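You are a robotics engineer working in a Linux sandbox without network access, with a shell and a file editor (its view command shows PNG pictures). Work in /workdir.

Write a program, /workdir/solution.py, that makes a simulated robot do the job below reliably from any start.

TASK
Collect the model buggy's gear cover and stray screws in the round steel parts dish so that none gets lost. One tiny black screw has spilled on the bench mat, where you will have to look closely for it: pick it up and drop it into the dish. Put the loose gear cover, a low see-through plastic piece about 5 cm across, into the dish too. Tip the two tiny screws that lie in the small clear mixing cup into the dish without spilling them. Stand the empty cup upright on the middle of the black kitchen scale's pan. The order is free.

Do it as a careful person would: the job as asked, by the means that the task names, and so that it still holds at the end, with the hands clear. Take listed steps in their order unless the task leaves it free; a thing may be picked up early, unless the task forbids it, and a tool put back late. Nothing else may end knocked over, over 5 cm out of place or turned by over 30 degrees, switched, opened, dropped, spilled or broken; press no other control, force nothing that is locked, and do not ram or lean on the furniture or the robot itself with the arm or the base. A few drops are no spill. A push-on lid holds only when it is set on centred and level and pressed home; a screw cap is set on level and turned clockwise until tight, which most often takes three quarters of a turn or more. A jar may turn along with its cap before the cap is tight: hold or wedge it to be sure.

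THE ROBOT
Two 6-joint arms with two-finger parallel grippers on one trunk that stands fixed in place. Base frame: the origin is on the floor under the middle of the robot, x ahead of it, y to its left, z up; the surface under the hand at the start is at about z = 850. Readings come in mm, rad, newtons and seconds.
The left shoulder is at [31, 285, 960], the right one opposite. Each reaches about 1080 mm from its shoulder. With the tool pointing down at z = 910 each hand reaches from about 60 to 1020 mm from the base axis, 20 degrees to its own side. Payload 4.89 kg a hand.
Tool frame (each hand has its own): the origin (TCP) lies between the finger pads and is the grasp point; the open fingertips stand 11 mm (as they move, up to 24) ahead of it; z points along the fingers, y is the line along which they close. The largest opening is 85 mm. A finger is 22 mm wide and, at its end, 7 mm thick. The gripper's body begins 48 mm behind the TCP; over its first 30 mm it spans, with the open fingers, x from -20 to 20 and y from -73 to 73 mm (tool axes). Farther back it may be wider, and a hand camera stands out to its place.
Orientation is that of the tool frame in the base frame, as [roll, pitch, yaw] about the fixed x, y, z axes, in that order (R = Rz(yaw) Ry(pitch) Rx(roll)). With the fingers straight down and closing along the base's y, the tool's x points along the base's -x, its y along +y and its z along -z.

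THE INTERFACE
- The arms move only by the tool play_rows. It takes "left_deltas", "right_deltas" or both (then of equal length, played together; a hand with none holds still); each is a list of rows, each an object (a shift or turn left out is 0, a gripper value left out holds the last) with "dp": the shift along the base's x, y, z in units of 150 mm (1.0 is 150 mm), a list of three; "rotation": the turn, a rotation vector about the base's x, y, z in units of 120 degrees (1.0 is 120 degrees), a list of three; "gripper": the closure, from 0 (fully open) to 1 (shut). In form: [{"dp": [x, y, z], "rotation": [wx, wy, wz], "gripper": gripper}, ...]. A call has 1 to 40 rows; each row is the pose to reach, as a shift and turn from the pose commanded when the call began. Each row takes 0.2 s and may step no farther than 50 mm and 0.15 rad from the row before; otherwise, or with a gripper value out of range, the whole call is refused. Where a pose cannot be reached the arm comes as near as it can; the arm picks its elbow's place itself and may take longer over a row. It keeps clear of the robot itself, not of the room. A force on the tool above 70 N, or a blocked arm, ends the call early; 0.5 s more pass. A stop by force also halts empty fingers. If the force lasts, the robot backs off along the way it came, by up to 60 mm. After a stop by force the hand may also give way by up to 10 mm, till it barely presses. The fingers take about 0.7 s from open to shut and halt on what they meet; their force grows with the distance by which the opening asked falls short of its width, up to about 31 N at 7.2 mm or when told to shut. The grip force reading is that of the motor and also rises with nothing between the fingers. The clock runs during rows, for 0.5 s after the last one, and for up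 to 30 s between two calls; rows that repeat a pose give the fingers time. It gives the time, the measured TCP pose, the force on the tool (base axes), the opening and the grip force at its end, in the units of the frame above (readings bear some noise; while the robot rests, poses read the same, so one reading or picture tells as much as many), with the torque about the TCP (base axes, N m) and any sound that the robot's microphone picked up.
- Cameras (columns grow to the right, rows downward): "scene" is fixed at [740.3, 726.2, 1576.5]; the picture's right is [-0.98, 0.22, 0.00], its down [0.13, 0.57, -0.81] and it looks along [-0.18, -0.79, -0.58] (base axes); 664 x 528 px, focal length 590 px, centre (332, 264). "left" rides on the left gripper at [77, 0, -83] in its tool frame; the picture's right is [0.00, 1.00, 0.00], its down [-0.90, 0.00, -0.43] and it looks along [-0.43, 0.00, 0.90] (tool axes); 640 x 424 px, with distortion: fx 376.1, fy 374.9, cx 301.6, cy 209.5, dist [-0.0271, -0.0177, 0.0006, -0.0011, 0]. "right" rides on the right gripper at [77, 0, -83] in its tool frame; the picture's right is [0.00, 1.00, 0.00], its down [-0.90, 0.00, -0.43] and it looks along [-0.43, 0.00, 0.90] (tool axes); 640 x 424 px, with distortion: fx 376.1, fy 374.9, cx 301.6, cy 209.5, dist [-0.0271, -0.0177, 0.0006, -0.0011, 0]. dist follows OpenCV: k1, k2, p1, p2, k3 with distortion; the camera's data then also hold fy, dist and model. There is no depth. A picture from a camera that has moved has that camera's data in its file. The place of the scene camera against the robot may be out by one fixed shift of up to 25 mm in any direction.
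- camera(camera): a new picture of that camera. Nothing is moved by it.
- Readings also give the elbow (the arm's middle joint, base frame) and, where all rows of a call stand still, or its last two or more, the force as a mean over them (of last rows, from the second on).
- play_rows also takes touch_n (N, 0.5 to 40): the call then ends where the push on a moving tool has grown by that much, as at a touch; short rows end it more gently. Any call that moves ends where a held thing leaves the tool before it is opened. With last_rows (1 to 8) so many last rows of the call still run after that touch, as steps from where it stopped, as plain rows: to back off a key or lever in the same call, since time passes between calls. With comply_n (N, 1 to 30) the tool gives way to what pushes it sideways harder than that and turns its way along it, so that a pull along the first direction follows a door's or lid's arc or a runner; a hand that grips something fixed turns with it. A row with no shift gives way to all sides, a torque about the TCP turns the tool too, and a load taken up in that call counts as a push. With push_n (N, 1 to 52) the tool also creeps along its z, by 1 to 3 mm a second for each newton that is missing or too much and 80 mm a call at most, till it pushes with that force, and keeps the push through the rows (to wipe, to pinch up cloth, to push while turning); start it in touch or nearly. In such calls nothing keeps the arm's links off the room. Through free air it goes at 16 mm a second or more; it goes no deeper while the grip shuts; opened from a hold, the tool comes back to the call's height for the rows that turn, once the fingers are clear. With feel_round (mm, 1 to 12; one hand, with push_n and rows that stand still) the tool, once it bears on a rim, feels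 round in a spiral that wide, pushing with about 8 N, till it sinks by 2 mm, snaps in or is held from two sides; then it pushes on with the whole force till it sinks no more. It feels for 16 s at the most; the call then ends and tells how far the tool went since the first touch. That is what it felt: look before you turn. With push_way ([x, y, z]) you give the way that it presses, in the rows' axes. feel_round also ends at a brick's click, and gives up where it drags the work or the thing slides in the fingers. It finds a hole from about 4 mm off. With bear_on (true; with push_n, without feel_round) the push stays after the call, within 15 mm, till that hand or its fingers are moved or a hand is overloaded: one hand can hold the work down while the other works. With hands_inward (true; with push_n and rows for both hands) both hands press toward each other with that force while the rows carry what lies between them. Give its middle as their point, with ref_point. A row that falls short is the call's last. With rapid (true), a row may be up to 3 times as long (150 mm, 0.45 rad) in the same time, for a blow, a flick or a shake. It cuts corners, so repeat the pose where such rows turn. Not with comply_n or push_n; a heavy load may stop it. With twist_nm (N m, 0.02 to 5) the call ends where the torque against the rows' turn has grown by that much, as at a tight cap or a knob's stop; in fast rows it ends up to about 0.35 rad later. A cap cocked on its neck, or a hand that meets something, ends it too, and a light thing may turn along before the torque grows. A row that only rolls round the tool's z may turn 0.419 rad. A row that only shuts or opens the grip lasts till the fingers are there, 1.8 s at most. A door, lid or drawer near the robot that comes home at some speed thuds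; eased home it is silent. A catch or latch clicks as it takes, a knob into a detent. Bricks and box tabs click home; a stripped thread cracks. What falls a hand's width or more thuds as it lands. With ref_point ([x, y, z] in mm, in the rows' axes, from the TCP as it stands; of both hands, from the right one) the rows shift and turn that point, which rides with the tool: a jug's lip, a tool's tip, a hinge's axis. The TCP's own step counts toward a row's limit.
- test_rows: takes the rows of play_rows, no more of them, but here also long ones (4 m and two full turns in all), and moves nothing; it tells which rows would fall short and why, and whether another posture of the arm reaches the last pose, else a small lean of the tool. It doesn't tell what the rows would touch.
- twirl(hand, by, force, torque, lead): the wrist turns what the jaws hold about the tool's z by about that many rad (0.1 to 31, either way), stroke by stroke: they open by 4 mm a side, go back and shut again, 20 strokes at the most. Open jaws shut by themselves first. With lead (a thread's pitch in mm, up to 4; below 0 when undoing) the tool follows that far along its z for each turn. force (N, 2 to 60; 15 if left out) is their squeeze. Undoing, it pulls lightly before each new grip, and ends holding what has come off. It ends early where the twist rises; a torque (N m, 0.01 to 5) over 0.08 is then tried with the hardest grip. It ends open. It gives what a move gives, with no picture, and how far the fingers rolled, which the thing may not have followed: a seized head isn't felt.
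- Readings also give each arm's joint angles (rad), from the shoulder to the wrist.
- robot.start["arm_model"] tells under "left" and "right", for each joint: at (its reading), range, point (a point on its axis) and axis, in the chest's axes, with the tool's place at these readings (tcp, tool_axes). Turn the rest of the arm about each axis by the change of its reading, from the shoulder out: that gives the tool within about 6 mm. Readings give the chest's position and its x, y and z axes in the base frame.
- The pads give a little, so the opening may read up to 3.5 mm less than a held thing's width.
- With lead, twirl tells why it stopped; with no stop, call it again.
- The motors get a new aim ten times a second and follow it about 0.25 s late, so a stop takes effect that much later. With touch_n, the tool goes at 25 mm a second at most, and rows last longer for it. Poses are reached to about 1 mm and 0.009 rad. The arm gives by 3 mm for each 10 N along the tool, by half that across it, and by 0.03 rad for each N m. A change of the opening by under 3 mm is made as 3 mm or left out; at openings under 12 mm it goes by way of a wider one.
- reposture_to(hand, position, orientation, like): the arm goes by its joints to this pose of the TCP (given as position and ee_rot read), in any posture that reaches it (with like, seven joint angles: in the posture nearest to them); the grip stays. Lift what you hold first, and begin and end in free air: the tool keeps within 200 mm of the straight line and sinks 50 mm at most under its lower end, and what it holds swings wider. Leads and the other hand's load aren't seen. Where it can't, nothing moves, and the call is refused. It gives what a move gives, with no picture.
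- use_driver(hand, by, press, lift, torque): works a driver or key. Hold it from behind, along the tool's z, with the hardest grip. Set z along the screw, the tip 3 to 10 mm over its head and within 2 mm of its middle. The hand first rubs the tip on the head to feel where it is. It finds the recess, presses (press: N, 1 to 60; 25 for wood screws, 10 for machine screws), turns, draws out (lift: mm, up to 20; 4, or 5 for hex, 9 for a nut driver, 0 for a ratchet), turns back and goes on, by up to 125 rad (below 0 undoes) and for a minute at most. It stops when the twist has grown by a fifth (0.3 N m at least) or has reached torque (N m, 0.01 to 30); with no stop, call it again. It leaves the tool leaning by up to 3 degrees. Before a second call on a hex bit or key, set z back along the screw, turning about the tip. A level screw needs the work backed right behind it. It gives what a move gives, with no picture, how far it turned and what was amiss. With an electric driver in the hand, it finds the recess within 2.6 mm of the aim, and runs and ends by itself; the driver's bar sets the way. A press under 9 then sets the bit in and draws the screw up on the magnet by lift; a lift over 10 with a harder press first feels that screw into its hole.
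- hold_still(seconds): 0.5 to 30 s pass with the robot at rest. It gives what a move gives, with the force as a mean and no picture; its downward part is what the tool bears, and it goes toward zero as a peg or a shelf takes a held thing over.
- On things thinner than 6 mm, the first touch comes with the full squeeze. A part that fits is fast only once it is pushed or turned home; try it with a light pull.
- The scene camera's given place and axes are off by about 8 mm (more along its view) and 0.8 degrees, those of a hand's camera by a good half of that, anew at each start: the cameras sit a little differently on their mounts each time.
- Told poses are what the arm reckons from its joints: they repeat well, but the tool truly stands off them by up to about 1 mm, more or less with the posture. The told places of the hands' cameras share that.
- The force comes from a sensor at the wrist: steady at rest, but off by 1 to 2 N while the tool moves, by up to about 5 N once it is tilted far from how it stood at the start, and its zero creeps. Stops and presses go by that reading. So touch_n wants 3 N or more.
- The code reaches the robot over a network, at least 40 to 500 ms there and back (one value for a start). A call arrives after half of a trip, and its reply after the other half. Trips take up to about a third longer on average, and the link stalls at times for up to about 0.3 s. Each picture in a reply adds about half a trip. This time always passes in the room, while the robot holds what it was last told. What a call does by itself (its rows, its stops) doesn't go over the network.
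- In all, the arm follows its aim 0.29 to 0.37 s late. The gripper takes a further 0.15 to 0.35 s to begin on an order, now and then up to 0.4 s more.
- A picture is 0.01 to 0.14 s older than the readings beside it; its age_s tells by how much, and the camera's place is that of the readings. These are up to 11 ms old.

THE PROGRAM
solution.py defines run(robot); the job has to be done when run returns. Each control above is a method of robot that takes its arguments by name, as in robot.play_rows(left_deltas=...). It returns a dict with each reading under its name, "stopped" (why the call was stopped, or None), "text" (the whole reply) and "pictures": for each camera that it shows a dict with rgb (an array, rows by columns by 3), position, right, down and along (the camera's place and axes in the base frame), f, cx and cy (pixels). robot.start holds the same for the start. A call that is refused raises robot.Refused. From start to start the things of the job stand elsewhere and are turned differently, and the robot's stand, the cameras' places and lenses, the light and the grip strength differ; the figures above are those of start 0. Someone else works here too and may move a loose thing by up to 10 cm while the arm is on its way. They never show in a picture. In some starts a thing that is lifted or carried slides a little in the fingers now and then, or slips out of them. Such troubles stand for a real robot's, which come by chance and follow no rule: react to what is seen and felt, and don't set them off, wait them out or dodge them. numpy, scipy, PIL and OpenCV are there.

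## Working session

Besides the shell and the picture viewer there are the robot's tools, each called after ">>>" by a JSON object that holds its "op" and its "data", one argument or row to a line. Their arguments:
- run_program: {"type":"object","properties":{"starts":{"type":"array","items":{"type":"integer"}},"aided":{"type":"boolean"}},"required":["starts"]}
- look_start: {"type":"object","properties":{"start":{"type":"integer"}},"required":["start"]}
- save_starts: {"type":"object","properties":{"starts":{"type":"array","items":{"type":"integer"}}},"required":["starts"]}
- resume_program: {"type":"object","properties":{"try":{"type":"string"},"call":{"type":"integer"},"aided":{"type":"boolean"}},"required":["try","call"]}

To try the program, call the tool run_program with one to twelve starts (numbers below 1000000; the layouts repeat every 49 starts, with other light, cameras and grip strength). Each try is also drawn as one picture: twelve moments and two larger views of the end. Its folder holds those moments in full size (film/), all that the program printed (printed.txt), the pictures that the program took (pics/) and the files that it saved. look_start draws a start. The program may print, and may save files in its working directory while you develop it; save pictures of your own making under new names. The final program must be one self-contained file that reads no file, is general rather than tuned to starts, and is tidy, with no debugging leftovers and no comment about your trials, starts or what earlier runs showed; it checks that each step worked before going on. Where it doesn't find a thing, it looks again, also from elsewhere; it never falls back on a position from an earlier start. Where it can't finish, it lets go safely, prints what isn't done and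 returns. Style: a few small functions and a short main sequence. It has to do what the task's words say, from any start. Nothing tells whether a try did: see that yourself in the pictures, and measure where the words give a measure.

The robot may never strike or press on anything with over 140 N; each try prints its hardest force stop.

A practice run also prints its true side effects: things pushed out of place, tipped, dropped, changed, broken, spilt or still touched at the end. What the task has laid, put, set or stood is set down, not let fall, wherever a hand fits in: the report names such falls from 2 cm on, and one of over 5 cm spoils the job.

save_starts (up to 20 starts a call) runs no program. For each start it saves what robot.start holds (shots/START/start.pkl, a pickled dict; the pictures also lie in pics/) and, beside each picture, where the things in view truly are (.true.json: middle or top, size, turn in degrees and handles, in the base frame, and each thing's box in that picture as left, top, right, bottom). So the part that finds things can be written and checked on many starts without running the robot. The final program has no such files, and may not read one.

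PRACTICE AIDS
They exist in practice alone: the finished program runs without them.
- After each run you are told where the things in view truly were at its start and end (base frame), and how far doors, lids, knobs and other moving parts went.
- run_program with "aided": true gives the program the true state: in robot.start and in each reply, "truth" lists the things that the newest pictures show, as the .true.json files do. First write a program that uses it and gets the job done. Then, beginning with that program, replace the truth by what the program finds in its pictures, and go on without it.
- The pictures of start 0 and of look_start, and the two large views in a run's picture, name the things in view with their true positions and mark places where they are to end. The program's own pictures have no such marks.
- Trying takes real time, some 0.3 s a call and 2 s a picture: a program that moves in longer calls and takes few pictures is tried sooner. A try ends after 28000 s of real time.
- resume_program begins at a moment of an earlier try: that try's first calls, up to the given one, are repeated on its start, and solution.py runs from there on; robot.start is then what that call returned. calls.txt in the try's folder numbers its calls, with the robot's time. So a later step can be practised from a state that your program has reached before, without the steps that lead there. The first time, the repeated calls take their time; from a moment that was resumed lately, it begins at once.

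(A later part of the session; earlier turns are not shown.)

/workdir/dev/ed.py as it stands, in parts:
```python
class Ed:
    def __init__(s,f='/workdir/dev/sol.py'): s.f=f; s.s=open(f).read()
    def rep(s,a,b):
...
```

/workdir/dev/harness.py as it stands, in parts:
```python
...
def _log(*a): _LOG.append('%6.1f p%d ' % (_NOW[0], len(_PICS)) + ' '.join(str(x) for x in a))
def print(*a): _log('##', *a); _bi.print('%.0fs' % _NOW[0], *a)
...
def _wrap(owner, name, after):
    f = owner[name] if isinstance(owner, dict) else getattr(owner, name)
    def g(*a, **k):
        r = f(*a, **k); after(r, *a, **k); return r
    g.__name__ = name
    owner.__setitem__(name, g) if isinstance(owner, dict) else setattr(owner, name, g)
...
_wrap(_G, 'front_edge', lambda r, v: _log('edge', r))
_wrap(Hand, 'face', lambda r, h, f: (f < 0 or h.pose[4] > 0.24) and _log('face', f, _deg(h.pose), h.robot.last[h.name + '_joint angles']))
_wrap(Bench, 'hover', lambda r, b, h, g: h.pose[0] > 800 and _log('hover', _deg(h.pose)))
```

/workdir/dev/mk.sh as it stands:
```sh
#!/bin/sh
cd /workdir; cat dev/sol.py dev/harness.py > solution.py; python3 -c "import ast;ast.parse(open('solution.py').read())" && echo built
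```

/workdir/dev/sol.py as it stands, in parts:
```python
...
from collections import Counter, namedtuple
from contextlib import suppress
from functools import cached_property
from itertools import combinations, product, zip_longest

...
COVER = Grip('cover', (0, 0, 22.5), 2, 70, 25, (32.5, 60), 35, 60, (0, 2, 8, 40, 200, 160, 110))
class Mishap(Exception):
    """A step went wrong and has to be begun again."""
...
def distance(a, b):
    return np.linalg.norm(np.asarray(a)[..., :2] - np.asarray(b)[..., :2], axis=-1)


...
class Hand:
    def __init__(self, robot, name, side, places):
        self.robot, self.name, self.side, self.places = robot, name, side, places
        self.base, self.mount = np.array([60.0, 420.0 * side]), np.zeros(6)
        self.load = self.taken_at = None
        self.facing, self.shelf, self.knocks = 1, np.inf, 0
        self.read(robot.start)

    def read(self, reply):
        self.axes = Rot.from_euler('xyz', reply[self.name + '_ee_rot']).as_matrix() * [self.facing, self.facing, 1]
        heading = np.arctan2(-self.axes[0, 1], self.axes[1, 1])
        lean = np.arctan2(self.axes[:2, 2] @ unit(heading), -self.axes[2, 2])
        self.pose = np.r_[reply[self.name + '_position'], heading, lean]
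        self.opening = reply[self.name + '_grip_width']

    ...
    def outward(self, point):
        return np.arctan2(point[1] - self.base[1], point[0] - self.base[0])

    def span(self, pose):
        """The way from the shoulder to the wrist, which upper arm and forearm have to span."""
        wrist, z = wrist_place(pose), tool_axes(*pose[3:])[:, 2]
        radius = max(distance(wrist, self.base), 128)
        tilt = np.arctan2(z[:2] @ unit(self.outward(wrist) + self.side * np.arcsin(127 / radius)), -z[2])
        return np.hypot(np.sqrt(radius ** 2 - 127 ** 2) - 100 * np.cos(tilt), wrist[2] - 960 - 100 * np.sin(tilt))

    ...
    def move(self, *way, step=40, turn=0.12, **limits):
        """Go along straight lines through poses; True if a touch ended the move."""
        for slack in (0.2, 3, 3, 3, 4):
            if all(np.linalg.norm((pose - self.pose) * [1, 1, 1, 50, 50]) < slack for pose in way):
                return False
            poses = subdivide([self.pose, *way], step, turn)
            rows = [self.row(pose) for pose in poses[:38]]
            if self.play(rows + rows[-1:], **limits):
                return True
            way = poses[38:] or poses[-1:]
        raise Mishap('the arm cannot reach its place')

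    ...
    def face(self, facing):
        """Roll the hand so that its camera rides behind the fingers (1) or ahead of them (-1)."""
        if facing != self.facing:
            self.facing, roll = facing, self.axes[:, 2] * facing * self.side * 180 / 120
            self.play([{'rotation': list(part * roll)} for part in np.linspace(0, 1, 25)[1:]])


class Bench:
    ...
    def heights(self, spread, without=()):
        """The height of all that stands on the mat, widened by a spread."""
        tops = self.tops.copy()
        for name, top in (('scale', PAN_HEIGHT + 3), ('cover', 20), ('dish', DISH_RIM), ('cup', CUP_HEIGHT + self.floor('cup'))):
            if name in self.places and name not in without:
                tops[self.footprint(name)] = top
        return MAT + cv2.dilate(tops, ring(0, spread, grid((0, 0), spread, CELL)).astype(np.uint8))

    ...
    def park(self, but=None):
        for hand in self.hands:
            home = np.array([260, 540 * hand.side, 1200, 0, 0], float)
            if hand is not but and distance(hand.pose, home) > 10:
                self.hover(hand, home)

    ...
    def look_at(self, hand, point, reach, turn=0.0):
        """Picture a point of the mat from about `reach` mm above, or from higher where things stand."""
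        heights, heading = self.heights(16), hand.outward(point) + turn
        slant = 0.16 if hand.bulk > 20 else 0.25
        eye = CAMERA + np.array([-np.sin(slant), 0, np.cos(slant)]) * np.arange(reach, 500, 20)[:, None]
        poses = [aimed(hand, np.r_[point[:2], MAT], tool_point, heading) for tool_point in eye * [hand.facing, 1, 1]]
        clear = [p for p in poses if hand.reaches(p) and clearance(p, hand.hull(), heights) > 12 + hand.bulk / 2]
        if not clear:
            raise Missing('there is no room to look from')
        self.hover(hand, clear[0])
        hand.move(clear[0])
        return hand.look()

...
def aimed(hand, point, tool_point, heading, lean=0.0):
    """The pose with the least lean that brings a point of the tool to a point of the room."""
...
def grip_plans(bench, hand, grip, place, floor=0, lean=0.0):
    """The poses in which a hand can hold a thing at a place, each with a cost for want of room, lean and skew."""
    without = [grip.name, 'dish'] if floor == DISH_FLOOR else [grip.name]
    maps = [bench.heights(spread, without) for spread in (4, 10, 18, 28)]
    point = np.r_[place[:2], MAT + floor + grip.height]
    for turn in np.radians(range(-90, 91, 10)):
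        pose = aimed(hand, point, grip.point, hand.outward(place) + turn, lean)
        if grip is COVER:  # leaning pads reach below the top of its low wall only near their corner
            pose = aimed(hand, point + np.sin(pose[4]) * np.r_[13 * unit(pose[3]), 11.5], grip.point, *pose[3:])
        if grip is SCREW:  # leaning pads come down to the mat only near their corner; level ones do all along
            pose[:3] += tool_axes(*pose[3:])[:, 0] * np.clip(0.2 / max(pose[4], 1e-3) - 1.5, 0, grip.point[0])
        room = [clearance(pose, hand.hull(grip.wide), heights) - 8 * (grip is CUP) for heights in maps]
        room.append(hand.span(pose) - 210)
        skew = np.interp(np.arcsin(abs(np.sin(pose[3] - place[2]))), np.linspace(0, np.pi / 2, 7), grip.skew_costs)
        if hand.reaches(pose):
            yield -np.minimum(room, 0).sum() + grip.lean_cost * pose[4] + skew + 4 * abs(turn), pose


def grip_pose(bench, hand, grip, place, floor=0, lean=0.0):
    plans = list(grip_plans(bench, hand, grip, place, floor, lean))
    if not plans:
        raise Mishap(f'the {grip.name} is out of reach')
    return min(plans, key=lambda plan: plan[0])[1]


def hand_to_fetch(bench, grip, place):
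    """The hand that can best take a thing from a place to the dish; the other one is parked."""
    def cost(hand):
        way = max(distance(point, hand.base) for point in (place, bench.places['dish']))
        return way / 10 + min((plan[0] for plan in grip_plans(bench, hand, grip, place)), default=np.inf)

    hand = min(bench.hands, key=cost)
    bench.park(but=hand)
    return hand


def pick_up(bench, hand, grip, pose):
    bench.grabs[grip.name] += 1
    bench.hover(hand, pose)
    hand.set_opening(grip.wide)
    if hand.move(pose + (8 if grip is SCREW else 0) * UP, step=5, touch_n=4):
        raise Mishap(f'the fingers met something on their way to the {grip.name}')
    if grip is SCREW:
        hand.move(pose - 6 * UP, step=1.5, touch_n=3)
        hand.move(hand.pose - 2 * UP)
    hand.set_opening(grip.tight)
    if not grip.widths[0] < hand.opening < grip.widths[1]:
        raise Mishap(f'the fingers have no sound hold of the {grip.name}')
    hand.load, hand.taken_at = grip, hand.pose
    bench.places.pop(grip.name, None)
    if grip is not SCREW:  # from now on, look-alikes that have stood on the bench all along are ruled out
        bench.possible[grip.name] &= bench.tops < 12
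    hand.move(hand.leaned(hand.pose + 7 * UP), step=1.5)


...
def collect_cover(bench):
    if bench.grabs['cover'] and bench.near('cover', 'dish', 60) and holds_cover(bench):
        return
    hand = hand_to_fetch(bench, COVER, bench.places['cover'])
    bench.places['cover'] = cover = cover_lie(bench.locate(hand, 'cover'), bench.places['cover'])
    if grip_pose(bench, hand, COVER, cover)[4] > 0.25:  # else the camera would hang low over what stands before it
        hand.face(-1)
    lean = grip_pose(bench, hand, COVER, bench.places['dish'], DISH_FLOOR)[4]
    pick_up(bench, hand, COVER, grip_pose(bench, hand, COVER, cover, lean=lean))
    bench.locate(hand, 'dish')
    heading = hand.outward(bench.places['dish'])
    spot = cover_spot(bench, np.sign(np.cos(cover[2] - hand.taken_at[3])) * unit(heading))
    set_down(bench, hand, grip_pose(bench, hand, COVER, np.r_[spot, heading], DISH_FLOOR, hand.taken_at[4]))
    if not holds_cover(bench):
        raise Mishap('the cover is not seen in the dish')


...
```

```bash
cd /workdir; cp dev/sol.py solution.py; echo == 40; awk '$1<240 || ($1>430 && $1<830)' runs/048_start40/log.txt | cut -c1-170 | head -90; echo == 45; grep -h "edge" runs/048_start4[45]/log.txt; awk '$1>285' runs/048_start45/log.txt | cut -c1-170
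```

```text
== 40
   8.3 p2 edge 204.0
  38.0 p15 mount [ 3.1 -0.3  6.7  1.5 -0.9 -2.8]
  74.5 p28 mount [-0.9  3.4  4.7 -2.6  3.5 -2.6]
  74.5 p28 find dish 26 [ 288. -296.    0.] score 0.83 err [-2.  1.]
  74.5 p28 find scale 26 [340. 288.   0.] score 0.91 err [ 0. -2.]
  74.5 p28 find cup 26 [382. 126.   0.] score 0.72 err [0. 1.]
  74.5 p28 find cover 26 [874. -62.   0.] score 0.76 err [-4. -6.]
  74.5 p28 specks 26 0.7 [673.  55.] [523. -54.] [643.  95.] [2.7 1.8 1.7] err None
 116.6 p29 specks 1 2.9 [672.5  54.5] [3.8 1.9 1.5] err [-0.5 -0.5]
 120.5 p30 specks 1 2.9 [675.  55.] [3.8 1.3 1.2] err [2. 0.]
 130.6 p32 grip pose screw left [673.  54. 875.  39.   0.] turn 70 [1, 1, 1, -11]
 139.3 p32 grip 18 18.0
 143.5 p32 touch [673.  54. 869.  39.   0.] [673.  53. 875.  39.  -0.]
 147.5 p32 grip 0 4.3
 149.5 p32 short [673.  54. 882.  39.  -0.] [673.  54. 880.  39.  -0.]
 149.5 p32 detour [672.8  53.6] [608.6 -56.4] [ 294.5 -316.3]
 161.7 p32 ## collect_screw: the arm cannot reach its place
 161.7 p32 detour [ 317.7 -296.4] [645.4 -21.4] [673.1  53.5]
 173.1 p32 touch [673.  54. 859.  39.  -0.] [673.  53. 875.  39.  -0.]
 175.2 p32 grip 20.3 20.2
 185.0 p33 specks 1 1.25 [675.4  54.6] [3.9 1.5 1.3] err [2.4 0.6]
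 189.0 p34 specks 1 1.25 [672.4  54.1] [3.6 1.2 1.2] err [-0.6  0.1]
 199.5 p36 grip pose screw left [673.  53. 875.  39.   0.] turn 70 [1, 1, 1, -11]
 208.5 p36 grip 18 17.6
 212.7 p36 touch [673.  53. 869.  39.   0.] [673.  53. 876.  39.   0.]
 216.2 p36 grip 0 4.3
 218.3 p36 short [673.  54. 882.  39.  -0.] [673.  53. 880.  39.  -0.]
 218.3 p36 detour [672.7  53.3] [608.6 -56.5] [ 294.5 -316.3]
 230.5 p36 ## collect_screw: the arm cannot reach its place
 230.5 p36 detour [ 318.  -296.5] [645.5 -21.5] [672.9  53.5]
 434.1 p48 ## collect_screw: the arm cannot reach its place
 434.1 p48 detour [ 317.9 -296.7] [646.3 -21.9] [674.8  52.9]
 445.4 p48 touch [675.  53. 859.  39.   0.] [674.  53. 876.  39.   0.]
 447.5 p48 grip 20.7 20.9
 459.4 p50 edge 206.0
 489.1 p63 mount [ 2.7 -0.3  6.9  1.7 -0.5 -3. ]
 524.7 p76 mount [-0.8  3.5  5.  -2.7  3.4 -2.6]
 524.7 p76 find dish 26 [ 288. -296.    0.] score 0.84 err [-2.  1.]
 524.7 p76 find scale 26 [340. 288.   0.] score 0.91 err [ 0. -2.]
 524.7 p76 find cup 26 [382. 124.   0.] score 0.72 err [ 0. -1.]
 524.7 p76 find cover 26 [874. -62.   0.] score 0.76 err [-4. -6.]
 524.7 p76 specks 26 diff [674.  53.] [3.3 1.3 1.1] err [1. 0.]
 561.3 p77 specks 1 1.25 [674.   51.5] [3.8 1.5 1.2] err [ 1.  -1.5]
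 565.1 p78 specks 1 1.25 [673.   51.5] [3.5 1.3 1.2] err [ 0.  -1.5]
 574.9 p80 grip pose screw left [ 673.   51.  875. -121.    0.] turn -90 [1, 1, 1, -5]
 582.1 p80 grip 18 18.0
 586.5 p80 touch [ 673.   51.  869. -121.    0.] [ 674.   51.  876. -121.   -0.]
 590.1 p80 grip 0 4.7
 592.1 p80 short [ 674.   51.  883. -121.   -0.] [ 673.   51.  880. -121.   -0.]
 592.1 p80 detour [673.2  51. ] [633.8 -32.7] [ 294.5 -316.3]
 595.3 p80 STOP stopped in row 6 (left hand): the held thing left the tool; the commanded pose is now the measured one [611.9, -50.6, 898.7] [259.5, -539.8, 1199.6]
 595.3 p80 SOUND thud
 595.3 p80 ## collect_screw: the screw slipped out of the fingers
 597.3 p80 grip 16.0 15.8
 616.9 p81 specks 1 1.25 [619.9 -45. ] [1.6 1.1 1.1] err [-0.1 -1. ]
 620.7 p82 specks 1 1.25 [618.9 -45. ] [1.9 1.2 1.2] err [-1.1 -1. ]
 630.5 p84 grip pose screw right [619. -44. 875. 104.   0.] turn 70 [1, 1, 1, 1]
 639.1 p84 grip 18 18.4
 643.4 p84 touch [619. -44. 869. 104.   0.] [619. -45. 874. 104.  -0.]
 647.3 p84 grip 0 2.5
 649.4 p84 short [620. -44. 882. 104.  -0.] [619. -45. 879. 104.  -0.]
 649.4 p84 detour [618.9 -44.6] [ 412.8 -215.2] [ 306.7 -285.8]
 657.4 p85 find dish 1 [ 290. -298.    0.] score 0.61 err [ 0. -1.]
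 665.2 p85 grip 18.5 18.7
 672.3 p86 find dish 1 [ 286. -300.    0.] score 0.73 err [-4. -3.]
 672.3 p86 floor 64 [30.5 17. ] ['0.21', '0.02', '0.02']
 683.1 p88 find scale 2 [342. 290.   0.] score 0.86 err [2. 0.]
 690.5 p89 find cup 1 [380. 126.   0.] score 0.93 err [-2.  1.]
 690.5 p89 grip pose cup right [379. 124. 889.  60.  50.] turn 0 [20, 20, 20, 20]
 700.7 p89 grip 37 43.9
 702.8 p89 detour [379.3 124.2] [332.6 -62.9] [ 286. -300.]
 712.6 p90 find dish 1 [ 288. -296.    0.] score 0.39 err [-2.  1.]
 728.3 p90 grip pose cup right [359. 288. 907.  67.  50.] turn 0 [17, 17, 17, 17]
 728.3 p90 detour [ 280.2 -282.3] [294.7 -97.2] [359.1 287.9]
 740.3 p90 touch [359. 288. 891.  67.  50.] [359. 288. 904.  67.  50.]
 746.5 p90 face 1 [359. 288. 959.  67.  50.] [0.941, 0.567, 0.0, 1.803, 3.234, 1.401, -0.148]
 754.3 p92 find scale 2 [342. 290.   0.] score 0.87 err [2. 0.]
 765.0 p94 cup lie floor 18 0.83 [359.  292.1   0. ] 0 err [-1.   0.1] true {'tilt': 0, 'yaw': -60.0}
 765.0 p94 floor 16 ['0.00', '0.00', '0.00']
 773.3 p95 find dish 1 [ 288. -298.    0.] score 0.73 err [-2. -1.]
 773.3 p95 floor 64 [  0.5 -12.5] [28.5 15. ] [  4.5 -17.5] ['0.26', '0.25', '0.16']
 784.7 p95 hover [ 825.  -32. 1040.  -30.   18.]
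 786.0 p96 find cover 1 [876.  -56.   -1.6] score 0.87 err [-2.  0.]
 786.0 p96 cover lie [877.  -62.    1.6] err [-1. -6.] angle err -1
 786.0 p96 grip pose cover left [873. -65. 877.  39.  30.] turn 70 [7, 7, 2, -4]
 793.5 p96 face -1 [ 824.  -33. 1039.  -31.   18.] [0.368, 0.84, 0.0, 0.74, 1.885, 1.515, 2.976]
 793.5 p96 grip pose cover left [ 288. -298.  888.   -2.    0.] turn 70 [-20, -20, -20, -20]
 793.5 p96 grip pose cover left [873. -65. 877.  39.  30.] turn 70 [7, 7, 7, 1]
 799.9 p96 ## collect_cover: the arm cannot reach its place
 810.8 p96 face 1 [ 830.  -33. 1080.  -26.   27.] [0.372, 0.757, 0.0, 0.86, 2.087, 1.536, -0.079]
== 45
   8.0 p2 edge 404.0
   8.0 p2 edge 452.0
 290.3 p48 find scale 2 [590. 188.   0.] score 0.95 err [ 0. -2.]
 301.7 p50 cup lie floor 18 0.63 [607.3 186.9   0. ] 0 err [-0.7 -2.1] true {'tilt': 0, 'yaw': -156.0}
 301.7 p50 floor 16 ['0.00', '0.00', '0.00']
 308.7 p51 find dish 1 [ 586. -172.    0.] score 0.79 err [ 0. -4.]
 308.7 p51 floor 64 [29.5 14. ] [ -0.5 -27. ] [  7.5 -11.5] ['0.28', '0.16', '0.13']
 322.1 p51 hover [1025.  225. 1052.  -12.   28.]
 323.4 p52 find cover 1 [1078.   214.     0.3] score 0.84 err [0. 2.]
 323.4 p52 cover lie [1070.   212.     0.3] err [-8.  0.] angle err -2
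 323.4 p52 grip pose cover left [1065.  215.  877.  -32.   32.] turn -20 [-44, -56, -68, -74]
 331.2 p52 face -1 [1025.  225. 1001.  -11.   26.] [0.049, 1.161, 0.0, 0.29, 1.897, 1.51, 3.005]
 331.2 p52 grip pose cover left [ 586. -172.  888.    2.    0.] turn 50 [-20, -20, -20, -20]
 331.2 p52 grip pose cover left [1065.  214.  877.  -22.   31.] turn -10 [-8, -20, -32, -50]
 334.1 p52 hover [1062.  214.  969.  -22.   34.]
 343.3 p52 grip 25 33.2
 345.3 p52 ## collect_cover: the cover slipped out of the fingers
 359.2 p52 face 1 [1065.  215.  942.  -22.   34.] [0.024, 1.285, 0.0, 0.26, 2.101, 1.379, -0.3]
 363.3 p52 hover [1022.  221. 1008.  -12.   25.]
 364.5 p53 find cover 1 [1084.   212.    -0.3] score 0.78 err [-3.  3.]
 364.5 p53 cover lie [1079.  211.    0.] err [-8.  2.] angle err -7
 364.5 p53 grip pose cover left [1074.  214.  877.  -32.   36.] turn -20 [-39, -45, -63, -81]
 372.2 p53 face -1 [1023.  222. 1000.  -12.   25.] [0.049, 1.178, 0.0, 0.248, 1.854, 1.501, 3.002]
 372.2 p53 grip pose cover left [ 586. -172.  888.    2.    0.] turn 50 [-20, -20, -20, -20]
 372.2 p53 grip pose cover left [1074.  213.  877.  -22.   34.] turn -10 [-4, -10, -25, -43]
 375.3 p53 hover [1065.  215.  968.  -21.   35.]
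 384.3 p53 grip 25 33.5
 386.3 p53 detour [1073.8  213.3] [941.2  11. ] [ 558.7 -141.2]
 395.8 p54 find dish 1 [ 588. -170.    0.] score 0.37 err [ 2. -2.]
 395.8 p54 grip pose cover left [ 576. -144.  891.  -48.   34.] turn 0 [-20, -20, -20, -20]
 405.4 p54 touch [ 576. -144.  875.  -48.   34.] [ 576. -144.  894.  -48.   34.]
 416.8 p54 face 1 [ 576. -144.  950.  -48.   33.] [0.613, 0.531, 0.0, 1.66, 2.751, 1.445, -0.182]
 429.3 p55 find dish 1 [ 586. -172.    0.] score 0.79 err [ 0. -4.]
 429.3 p55 cover in dish True
 437.9 p57 find scale 2 [590. 188.   0.] score 0.95 err [ 0. -2.]
 448.0 p59 cup lie floor 18 0.62 [608.3 186.9   0. ] 0 err [ 0.3 -2.1] true {'tilt': 0, 'yaw': -156.0}
 448.0 p59 floor 16 ['0.00', '0.00', '0.00']
```

View /workdir/runs/048_start40/film.png

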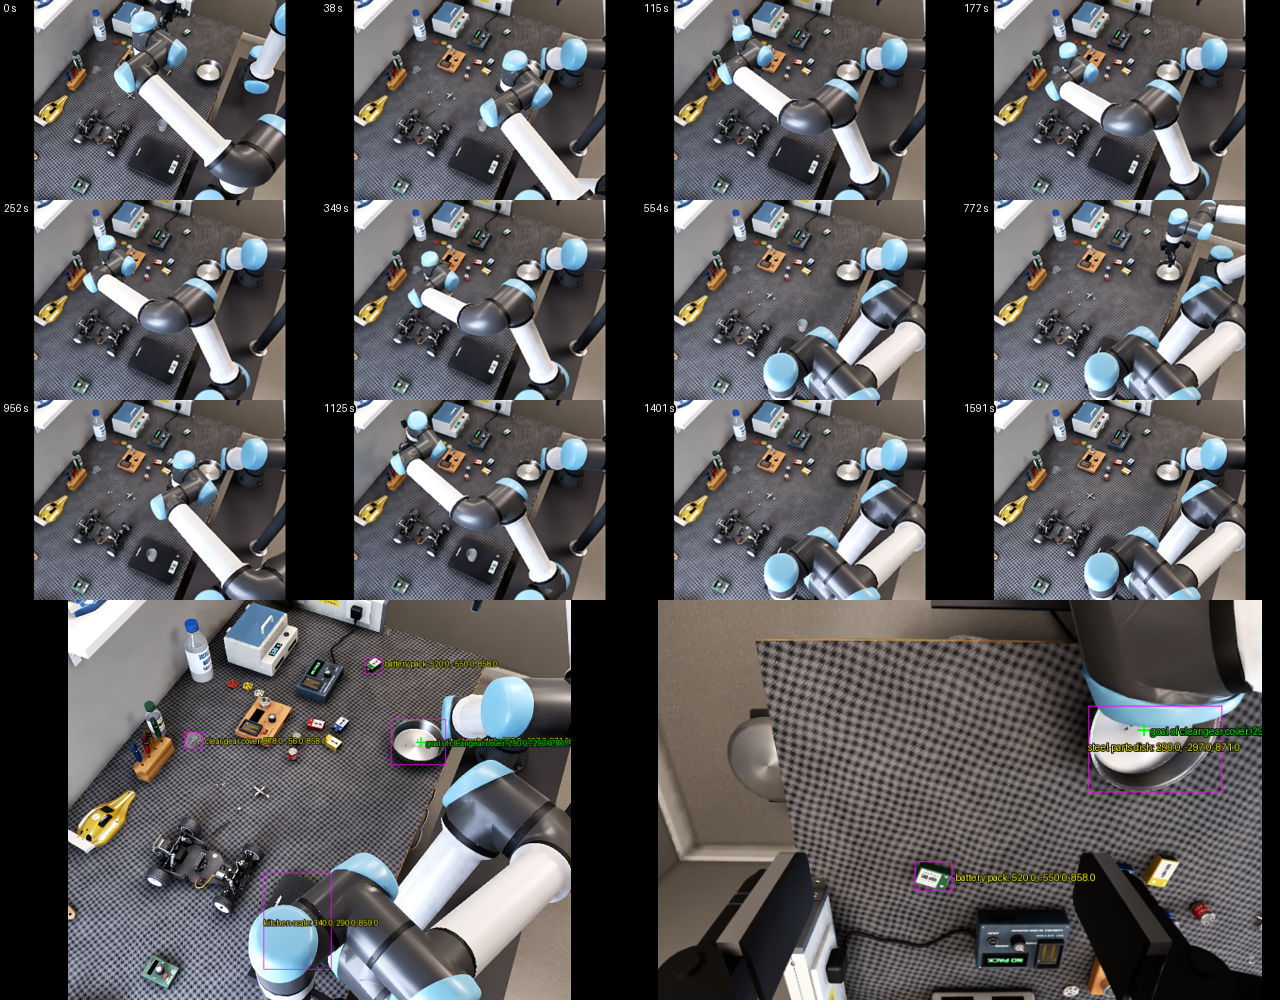

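```bash
cd /workdir && cat > solution.py <<'E'
import numpy as np
def run(robot):
    def go(rows, tag):
        r = robot.play_rows(right_deltas=rows)
        print(tag, r['right_position'], r['right_ee_rot'], r['stopped'], '|', r['text'][:260].replace('\n', ' '))
    go([{'dp': [0, -k * 0.25, k * 0.1]} for k in range(1, 5)] + [{'dp': [0, -1 - k * 0.05, 0.4 + k * 0.3]} for k in range(1, 13)], 'far')
    go([{}] * 2, 'hold')
    go([{'dp': [0, 0, -0.3]}] * 2, 'down45')
    go([{'dp': [0, 0, -0.3]}] * 2, 'down45')
E
```

```text
(no output)
```

>>> {"op": "run_program", "data": {
  "starts": [45],
  "aided": true
}}

```text
start 45: the program ran to its end; ended at 7 s after 4 calls; force stops 0; side effects: none; picture: runs/049_start45/film.png
truly, at the start (base frame, mm): steel parts dish middle [532.0, -238.0, 871.0], turned 40.0 degrees; clear gear cover middle [1078.0, 212.0, 858.0], turned -25.0 degrees; mixing cup middle [501.0, -9.0, 878.0], turned -161.0 degrees; kitchen scale pan top [608.0, 190.0, 868.0], turned -90.0 degrees; kitchen scale tare button middle [504.0, 135.0, 869.0], slid to -0.0 (shut 0.0, open 2.0); kitchen scale middle [590.0, 190.0, 859.0], turned -90.0 degrees
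truly, at the end (base frame, mm): steel parts dish middle [532.0, -238.0, 871.0], turned 40.0 degrees; clear gear cover middle [1078.0, 212.0, 858.0], turned -25.0 degrees; mixing cup middle [501.0, -9.0, 878.0], turned -161.0 degrees; kitchen scale pan top [608.0, 190.0, 868.0], turned -90.0 degrees; kitchen scale tare button middle [504.0, 135.0, 869.0], slid to -0.0 (shut 0.0, open 2.0); kitchen scale middle [590.0, 190.0, 859.0], turned -90.0 degrees
truly, parts that move: kitchen scale tare button slides from 0 (shut) to 2 (open) mm: -0 at the start, -0 to -0 on the way, -0 at the end
far [364.6, -312.5, 1511.5] [3.14, 0.0, -3.141] None | time_s: 3.0 left_position: [450.8, 148.9, 1207.0] left_ee_rot: [3.141, 0.0, 3.141] left_contact_force: [0.0, -0.1, 0.0] left_moment: [0.02, 0.0, -0.01] left_grip_width: 85.3 left_grip_force: 0.0 left_joint angles: [0.321, -0.072, 0.0, 1.475, 1.403, 1.571, 0.32
hold [364.5, -312.5, 1511.5] [3.14, 0.0, -3.141] None | time_s: 4.2 left_position: [450.7, 149.0, 1207.0] left_ee_rot: [3.141, 0.0, 3.141] left_contact_force: [-0.2, -0.1, 0.0] left_mean force: [-0.07, -0.07, 0.21] left_moment: [0.02, -0.02, 0.0] left_grip_width: 85.3 left_grip_force: 0.0 left_joint angles: [0.321,
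down45 [365.0, -312.6, 1466.4] [3.14, -0.002, -3.141] None | time_s: 5.7 left_position: [450.7, 148.9, 1207.0] left_ee_rot: [3.141, 0.0, 3.141] left_contact_force: [-0.4, 0.0, -0.3] left_moment: [0.0, -0.06, 0.0] left_grip_width: 85.3 left_grip_force: 0.0 left_joint angles: [0.321, -0.072, 0.0, 1.475, 1.403, 1.571, 0.32
down45 [364.7, -312.7, 1421.2] [3.14, -0.002, -3.141] None | time_s: 6.9 left_position: [450.7, 148.9, 1207.0] left_ee_rot: [3.141, 0.0, 3.141] left_contact_force: [-0.2, -0.3, 0.3] left_moment: [0.05, -0.02, -0.01] left_grip_width: 85.3 left_grip_force: 0.1 left_joint angles: [0.321, -0.072, 0.0, 1.475, 1.403, 1.571, 0
```

```bash
cd /workdir && cp dev/sol.py solution.py
```

```text
(no output)
```

```bash
cd /workdir && python3 - <<'E'
p='/workdir/dev/sol.py'; s=open(p).read()
def rep(a,b,n=1):
    global s
    assert s.count(a)==n,(a,s.count(a)); s=s.replace(a,b)
rep("from contextlib import suppress\n","from contextlib import suppress\nfrom copy import copy\n")
rep("""        self.facing, self.shelf, self.knocks = 1, np.inf, 0
""","""        self.facing, self.shelf = 1, np.inf
        self.knocks = self.shortfalls = 0
""")
rep("""    def span(self, pose):""","""    def heading(self, point, turn):
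        \"\"\"The heading at a turn from outward; a rolled-over wrist is at its limit and turns inward only.\"\"\"
        return self.outward(point) + (turn if self.facing > 0 else -abs(turn) * self.side)

    def span(self, pose):""")
rep("""        raise Mishap('the arm cannot reach its place')""","""        self.shortfalls += 1
        raise Mishap('the arm cannot reach its place')""")
rep("heights, heading = self.heights(16), hand.outward(point) + turn","heights, heading = self.heights(16), hand.heading(point, turn)")
rep("pose = aimed(hand, point, grip.point, hand.outward(place) + turn, lean)","pose = aimed(hand, point, grip.point, hand.heading(place, turn), lean)")
a=s.index("def hand_to_fetch"); b=s.index("def pick_up")
s=s[:a]+'''def grip_cost(bench, hand, grip, place):
    return min((plan[0] for plan in grip_plans(bench, hand, grip, place)), default=np.inf)


def hand_to_fetch(bench, grip, place):
    """The hand that can best take a thing from a place to the dish; the other one is parked."""
    def cost(hand):
        points = np.array([place[:2], bench.places['dish'][:2]])
        hindered = distance(points, hand.base * [1, -1]).min() < 350  # by the other arm's shoulder
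        return distance(points, hand.base).max() / 10 + 200 * (hindered + hand.shortfalls) + grip_cost(bench, hand, grip, place)

    hand = min(bench.hands, key=cost)
    bench.park(but=hand)
    return hand


def face_for_room(bench, hand, grip, place):
    """Roll the hand over where its camera would else hang low over what stands before a far place."""
    rolled = copy(hand)
    rolled.facing = -1
    if grip_pose(bench, hand, grip, place)[4] > 0.25 and grip_cost(bench, rolled, grip, place) < grip_cost(bench, hand, grip, place) - 25:
        hand.face(-1)


'''+s[b:]
rep("""    if grip_pose(bench, hand, COVER, cover)[4] > 0.25:  # else the camera would hang low over what stands before it
        hand.face(-1)
""","""    face_for_room(bench, hand, COVER, cover)
""")
open(p,'w').write(s)
h=open('/workdir/dev/harness.py').read()
h=h.replace("(f < 0 or h.pose[4] > 0.24)","f < 0")
h+="_wrap(_G, 'grip_cost', lambda r, b, h, g, p: g is COVER and _log('cost', h.name, h.facing, round(float(r), 1)))\n"
open('/workdir/dev/harness.py','w').write(h)
E
sh dev/mk.sh
```

```text
built
```

>>> {"op": "run_program", "data": {
  "starts": [40,94,31,15,37,9],
  "aided": true
}}

```text
start 40: the program ran to its end; ended at 565 s after 253 calls; force stops 0; side effects: none; picture: runs/050_start40/film.png
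truly, at the start (base frame, mm): steel parts dish middle [290.0, -297.0, 871.0], turned -121.0 degrees; clear gear cover middle [878.0, -56.0, 858.0], turned 44.0 degrees; mixing cup middle [382.0, 125.0, 878.0], turned -63.0 degrees; kitchen scale pan top [358.0, 290.0, 868.0], turned -90.0 degrees; battery pack middle [510.0, -210.0, 858.0], turned -102.0 degrees; brushed motor middle [605.0, -175.0, 866.0], turned -90.0 degrees; battery pack middle [515.0, -280.0, 858.0], turned -10.0 degrees; battery pack middle [580.0, -250.0, 858.0], turned -82.0 degrees; brushed motor middle [590.0, -120.0, 866.0], turned -90.0 degrees; run-in voltage dial middle [694.0, -199.0, 884.0], turned to 0.0 degrees (shut 0.0, open 90.0); run-in stand switch middle [691.0, -148.0, 880.0], slid to 0.0 (shut 0.0, open 8.0); ribbed front wheel middle [540.0, 200.0, 877.0], turned 0.0 degrees; front suspension arm middle [538.0, 237.0, 875.0], turned to -0.1 degrees (shut -2.0, open 11.0); charger mode dial middle [620.0, -420.0, 894.0], turned to 0.0 degrees (shut 0.0, open 90.0); tie rod middle [555.0, 232.0, 877.0], slid to -0.0 (shut -7.0, open 7.0); motor run-in stand middle [720.0, -195.0, 871.0], turned -90.0 degrees
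truly, at the end (base frame, mm): steel parts dish middle [290.0, -297.0, 871.0], turned -121.0 degrees; clear gear cover middle [273.0, -309.0, 873.0], turned -5.0 degrees; kitchen scale middle [340.0, 290.0, 859.0], turned -90.0 degrees; battery pack middle [520.0, -550.0, 858.0], turned -20.0 degrees
truly, parts that move: run-in voltage dial turns from 0 (shut) to 90 (open) degrees: 0 at the start, 0 to 0 on the way, 0 at the end; run-in stand switch slides from 0 (shut) to 8 (open) mm: 0 at the start, 0 to 0 on the way, 0 at the end; front suspension arm turns from -2 (shut) to 11 (open) degrees: -0.1 at the start, -0.1 to -0.1 on the way, -0.1 at the end; charger mode dial turns from 0 (shut) to 90 (open) degrees: 0 at the start, 0 to 0 on the way, 0 at the end; tie rod slides from -7 (shut) to 7 (open) mm: -0 at the start, -0 to -0 on the way, -0 at the end; charger start key slides from 0 (shut) to 2 (open) mm: -0 at the start, -0 to -0 on the way, -0 at the end; kitchen scale tare button slides from 0 (shut) to 2 (open) mm: -0 at the start, -0 to -0 on the way, -0 at the end; front suspension arm turns from -2 (shut) to 11 (open) degrees: -0.1 at the start, -0.1 to -0.1 on the way, -0.1 at the end
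206s empty_cup: the arm cannot reach its place
355s collect_cover: the cover slipped out of the fingers
398s collect_cover: the arm cannot reach its place
451s collect_cover: the arm cannot reach its place
end 565s 58 pics

start 94: the program ran to its end; ended at 1543 s after 950 calls; force stops 0; side effects: none; picture: runs/050_start94/film.png
truly, at the start (base frame, mm): steel parts dish middle [532.0, -238.0, 871.0], turned 40.0 degrees; clear gear cover middle [1078.0, 211.0, 858.0], turned -25.0 degrees; mixing cup middle [501.0, -9.0, 878.0], turned -161.0 degrees; kitchen scale pan top [608.0, 190.0, 868.0], turned -90.0 degrees; kitchen scale tare button middle [504.0, 135.0, 869.0], slid to -0.0 (shut 0.0, open 2.0); kitchen scale middle [590.0, 190.0, 859.0], turned -90.0 degrees; battery pack middle [760.0, -310.0, 858.0], turned -102.0 degrees
truly, at the end (base frame, mm): steel parts dish middle [532.0, -238.0, 871.0], turned 40.0 degrees; clear gear cover middle [1125.0, 158.0, 860.0], turned -177.0 degrees; mixing cup middle [608.0, 191.0, 896.0], turned -158.0 degrees; kitchen scale pan top [608.0, 190.0, 868.0], turned -90.0 degrees
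truly, parts that move: kitchen scale tare button slides from 0 (shut) to 2 (open) mm: -0 at the start, -0 to -0 on the way, -0 at the end; servo tester switch slides from 0 (shut) to 8 (open) mm: 0 at the start, 0 to 0 on the way, 0 at the end; servo tester knob turns from -70 (shut) to 70 (open) degrees: -0 at the start, -0 to -0 on the way, -0 at the end; front suspension arm turns from -2 (shut) to 11 (open) degrees: -0.1 at the start, -0.1 to -0.1 on the way, -0.1 at the end; tie rod slides from -7 (shut) to 7 (open) mm: -0 at the start, -0 to -0 on the way, -0 at the end; steering bellcrank turns from -25 (shut) to 25 (open) degrees: -0 at the start, -0 to -0 on the way, -0 at the end; steering bellcrank turns from -25 (shut) to 25 (open) degrees: -0 at the start, -0 to -0 on the way, -0 at the end; front suspension arm turns from -2 (shut) to 11 (open) degrees: -0.1 at the start, -0.1 to -0.1 on the way, -0.1 at the end
306s collect_cover: the cover slipped out of the fingers
371s collect_cover: the cover is out of reach
420s collect_cover: the cover is out of reach
468s collect_cover: the cover is out of reach
517s collect_cover: the cover is out of reach
592s collect_cover: the cover was not found
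705s collect_cover: the cover is out of reach
749s collect_cover: the cover is out of reach
795s collect_cover: the cover is out of reach
840s collect_cover: the cover is out of reach
886s collect_cover: the cover is out of reach
933s collect_cover: the cover is out of reach
980s collect_cover: the cover is out of reach
1026s collect_cover: the cover is out of reach
1074s collect_cover: the cover is out of reach
1151s collect_cover: the cover was not found
1235s collect_cover: the cover was not found
1320s collect_cover: the cover was not found
1408s collect_cover: the cover was not found
1494s collect_cover: the cover was not found
1494s Not done: collect_cover.
end 1542s 368 pics

start 31: the program ran to its end; ended at 394 s after 174 calls; force stops 0; side effects: none; picture: runs/050_start31/film.png
truly, at the start (base frame, mm): steel parts dish middle [529.0, -315.0, 871.0], turned 130.0 degrees; clear gear cover middle [1033.0, 209.0, 858.0], turned -96.0 degrees; mixing cup middle [615.0, -85.0, 878.0], turned 4.0 degrees; kitchen scale pan top [558.0, 240.0, 868.0], turned -90.0 degrees; battery pack middle [710.0, -260.0, 858.0], turned -102.0 degrees; battery pack middle [715.0, -330.0, 858.0], turned -10.0 degrees; kitchen scale tare button middle [454.0, 185.0, 869.0], slid to -0.0 (shut 0.0, open 2.0)
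truly, at the end (base frame, mm): motor screw middle [553.0, -311.0, 866.0], turned 12.0 degrees; steel parts dish middle [529.0, -315.0, 871.0], turned 130.0 degrees; clear gear cover middle [511.0, -326.0, 873.0], turned -128.0 degrees; mixing cup middle [557.0, 241.0, 896.0], turned 26.0 degrees; cover screw middle [559.0, -366.0, 865.0], turned -107.0 degrees; cover screw middle [553.0, -320.0, 865.0], turned -115.0 degrees; kitchen scale pan top [558.0, 240.0, 868.0], turned -90.0 degrees
truly, parts that move: kitchen scale tare button slides from 0 (shut) to 2 (open) mm: -0 at the start, -0 to -0 on the way, -0 at the end; front suspension arm turns from -2 (shut) to 11 (open) degrees: -0.1 at the start, -0.1 to -0.1 on the way, -0.1 at the end; tie rod slides from -7 (shut) to 7 (open) mm: -0 at the start, -0 to -0 on the way, -0 at the end; servo tester switch slides from 0 (shut) to 8 (open) mm: 0 at the start, 0 to 0 on the way, 0 at the end; servo tester knob turns from -70 (shut) to 70 (open) degrees: -0 at the start, -0 to -0 on the way, -0 at the end; steering rack slides from -7 (shut) to 7 (open) mm: -0 at the start, -0 to -0 on the way, -0 at the end; steering bellcrank turns from -25 (shut) to 25 (open) degrees: -0 at the start, -0 to -0 on the way, -0 at the end; front suspension arm turns from -2 (shut) to 11 (open) degrees: -0.1 at the start, -0.1 to -0.1 on the way, -0.1 at the end
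end 394s 50 pics

start 15: the program ran to its end; ended at 408 s after 169 calls; force stops 0; side effects: none; picture: runs/050_start15/film.png
truly, at the start (base frame, mm): steel parts dish middle [427.0, -169.0, 871.0], turned 75.0 degrees; clear gear cover middle [951.0, -62.0, 858.0], turned -110.0 degrees; mixing cup middle [468.0, 145.0, 878.0], turned 38.0 degrees; kitchen scale pan top [458.0, 290.0, 868.0], turned -90.0 degrees; steering knuckle middle [640.0, 209.0, 877.0], turned to -0.0 degrees (shut -25.0, open 25.0); ribbed front wheel middle [640.0, 200.0, 877.0], turned 0.0 degrees; front suspension arm middle [638.0, 237.0, 875.0], turned to -0.1 degrees (shut -2.0, open 11.0); tie rod middle [655.0, 232.0, 877.0], slid to -0.0 (shut -7.0, open 7.0); kitchen scale middle [440.0, 290.0, 859.0], turned -90.0 degrees; front suspension arm middle [636.0, 314.0, 875.0], turned to -0.1 degrees (shut -2.0, open 11.0); drag link middle [679.0, 257.0, 879.0], slid to -0.0 (shut -6.0, open 6.0); steering bellcrank middle [665.0, 266.0, 872.0], turned to -0.0 degrees (shut -25.0, open 25.0); tie rod middle [652.0, 318.0, 877.0], slid to -0.0 (shut -7.0, open 7.0); steering bellcrank middle [664.0, 286.0, 872.0], turned to -0.0 degrees (shut -25.0, open 25.0); ribbed front wheel middle [638.0, 348.0, 877.0], turned -3.0 degrees; kitchen scale tare button middle [354.0, 235.0, 869.0], slid to -0.0 (shut 0.0, open 2.0)
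truly, at the end (base frame, mm): motor screw middle [445.0, -201.0, 866.0], turned -61.0 degrees; steel parts dish middle [427.0, -169.0, 871.0], turned 75.0 degrees; clear gear cover middle [420.0, -158.0, 873.0], turned -159.0 degrees; mixing cup middle [461.0, 289.0, 896.0], turned 44.0 degrees; kitchen scale pan top [458.0, 290.0, 868.0], turned -90.0 degrees
truly, parts that move: steering knuckle turns from -25 (shut) to 25 (open) degrees: -0 at the start, -0 to -0 on the way, -0 at the end; front suspension arm turns from -2 (shut) to 11 (open) degrees: -0.1 at the start, -0.1 to -0.1 on the way, -0.1 at the end; tie rod slides from -7 (shut) to 7 (open) mm: -0 at the start, -0 to -0 on the way, -0 at the end; front suspension arm turns from -2 (shut) to 11 (open) degrees: -0.1 at the start, -0.1 to -0.1 on the way, -0.1 at the end; drag link slides from -6 (shut) to 6 (open) mm: -0 at the start, -0 to -0 on the way, -0 at the end; steering bellcrank turns from -25 (shut) to 25 (open) degrees: -0 at the start, -0 to -0 on the way, -0 at the end; steering bellcrank turns from -25 (shut) to 25 (open) degrees: -0 at the start, -0 to -0 on the way, -0 at the end; kitchen scale tare button slides from 0 (shut) to 2 (open) mm: -0 at the start, -0 to -0 on the way, -0 at the end
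end 408s 50 pics

start 37: the program ran to its end; ended at 358 s after 167 calls; force stops 0; side effects: none; picture: runs/050_start37/film.png
truly, at the start (base frame, mm): steel parts dish middle [494.0, -265.0, 871.0], turned 97.0 degrees; clear gear cover middle [1046.0, -167.0, 858.0], turned 136.0 degrees; mixing cup middle [423.0, -133.0, 878.0], turned 111.0 degrees; kitchen scale pan top [558.0, 190.0, 868.0], turned -90.0 degrees; kitchen scale tare button middle [454.0, 135.0, 869.0], slid to -0.0 (shut 0.0, open 2.0); kitchen scale middle [540.0, 190.0, 859.0], turned -90.0 degrees; ribbed front wheel middle [740.0, 100.0, 877.0], turned 0.0 degrees; front suspension arm middle [738.0, 137.0, 875.0], turned to -0.1 degrees (shut -2.0, open 11.0); battery pack middle [710.0, -310.0, 858.0], turned -102.0 degrees; tie rod middle [755.0, 132.0, 877.0], slid to -0.0 (shut -7.0, open 7.0); battery pack middle [715.0, -380.0, 858.0], turned -10.0 degrees; front suspension arm middle [736.0, 214.0, 875.0], turned to -0.1 degrees (shut -2.0, open 11.0); steering bellcrank middle [765.0, 166.0, 872.0], turned to -0.0 degrees (shut -25.0, open 25.0); drag link middle [778.0, 158.0, 879.0], slid to -0.0 (shut -6.0, open 6.0); tie rod middle [752.0, 219.0, 877.0], slid to -0.0 (shut -7.0, open 7.0); steering bellcrank middle [764.0, 186.0, 872.0], turned to -0.0 degrees (shut -25.0, open 25.0)
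truly, at the end (base frame, mm): steel parts dish middle [494.0, -265.0, 871.0], turned 97.0 degrees; clear gear cover middle [488.0, -248.0, 873.0], turned 153.0 degrees; mixing cup middle [558.0, 190.0, 896.0], turned 178.0 degrees; kitchen scale pan top [558.0, 190.0, 868.0], turned -90.0 degrees
truly, parts that move: kitchen scale tare button slides from 0 (shut) to 2 (open) mm: -0 at the start, -0 to -0 on the way, -0 at the end; front suspension arm turns from -2 (shut) to 11 (open) degrees: -0.1 at the start, -0.1 to -0.1 on the way, -0.1 at the end; tie rod slides from -7 (shut) to 7 (open) mm: -0 at the start, -0 to -0 on the way, -0 at the end; front suspension arm turns from -2 (shut) to 11 (open) degrees: -0.1 at the start, -0.1 to -0.1 on the way, -0.1 at the end; steering bellcrank turns from -25 (shut) to 25 (open) degrees: -0 at the start, -0 to -0 on the way, -0 at the end; drag link slides from -6 (shut) to 6 (open) mm: -0 at the start, -0 to -0 on the way, -0 at the end; steering bellcrank turns from -25 (shut) to 25 (open) degrees: -0 at the start, -0 to -0 on the way, -0 at the end; servo tester switch slides from 0 (shut) to 8 (open) mm: 0 at the start, 0 to 0 on the way, 0 at the end
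end 358s 50 pics

start 9: the program ran to its end; ended at 347 s after 169 calls; force stops 0; side effects: none; picture: runs/050_start9/film.png
truly, at the start (base frame, mm): steel parts dish middle [434.0, -242.0, 871.0], turned -108.0 degrees; clear gear cover middle [982.0, 200.0, 858.0], turned -91.0 degrees; mixing cup middle [463.0, 39.0, 878.0], turned -125.0 degrees; kitchen scale pan top [508.0, 190.0, 868.0], turned -90.0 degrees; kitchen scale middle [490.0, 190.0, 859.0], turned -90.0 degrees; kitchen scale tare button middle [404.0, 135.0, 869.0], slid to -0.0 (shut 0.0, open 2.0); ribbed front wheel middle [688.0, 248.0, 877.0], turned -3.0 degrees; front suspension arm middle [686.0, 214.0, 875.0], turned to -0.1 degrees (shut -2.0, open 11.0); tie rod middle [702.0, 218.0, 877.0], slid to -0.0 (shut -7.0, open 7.0); front suspension arm middle [688.0, 137.0, 875.0], turned to -0.1 degrees (shut -2.0, open 11.0); steering knuckle middle [690.0, 109.0, 877.0], turned to -0.0 degrees (shut -25.0, open 25.0); steering bellcrank middle [714.0, 186.0, 872.0], turned to -0.0 degrees (shut -25.0, open 25.0); tie rod middle [705.0, 132.0, 877.0], slid to -0.0 (shut -7.0, open 7.0); ribbed front wheel middle [690.0, 100.0, 877.0], turned 0.0 degrees; steering bellcrank middle [715.0, 166.0, 872.0], turned to -0.0 degrees (shut -25.0, open 25.0); drag link middle [729.0, 157.0, 879.0], slid to -0.0 (shut -6.0, open 6.0)
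truly, at the end (base frame, mm): motor screw middle [465.0, -227.0, 866.0], turned 25.0 degrees; steel parts dish middle [434.0, -242.0, 871.0], turned -108.0 degrees; clear gear cover middle [414.0, -243.0, 873.0], turned -130.0 degrees; mixing cup middle [509.0, 187.0, 896.0], turned -121.0 degrees; cover screw middle [448.0, -251.0, 865.0], turned 21.0 degrees; cover screw middle [448.0, -264.0, 865.0], turned -145.0 degrees; kitchen scale pan top [508.0, 190.0, 868.0], turned -90.0 degrees
truly, parts that move: kitchen scale tare button slides from 0 (shut) to 2 (open) mm: -0 at the start, -0 to -0 on the way, -0 at the end; front suspension arm turns from -2 (shut) to 11 (open) degrees: -0.1 at the start, -0.1 to -0.1 on the way, -0.1 at the end; tie rod slides from -7 (shut) to 7 (open) mm: -0 at the start, -0 to -0 on the way, -0 at the end; front suspension arm turns from -2 (shut) to 11 (open) degrees: -0.1 at the start, -0.1 to -0.1 on the way, -0.1 at the end; steering knuckle turns from -25 (shut) to 25 (open) degrees: -0 at the start, -0 to -0 on the way, -0 at the end; steering bellcrank turns from -25 (shut) to 25 (open) degrees: -0 at the start, -0 to -0 on the way, -0 at the end; steering bellcrank turns from -25 (shut) to 25 (open) degrees: -0 at the start, -0 to -0 on the way, -0 at the end; drag link slides from -6 (shut) to 6 (open) mm: -0 at the start, -0 to -0 on the way, -0 at the end
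end 347s 50 pics
```

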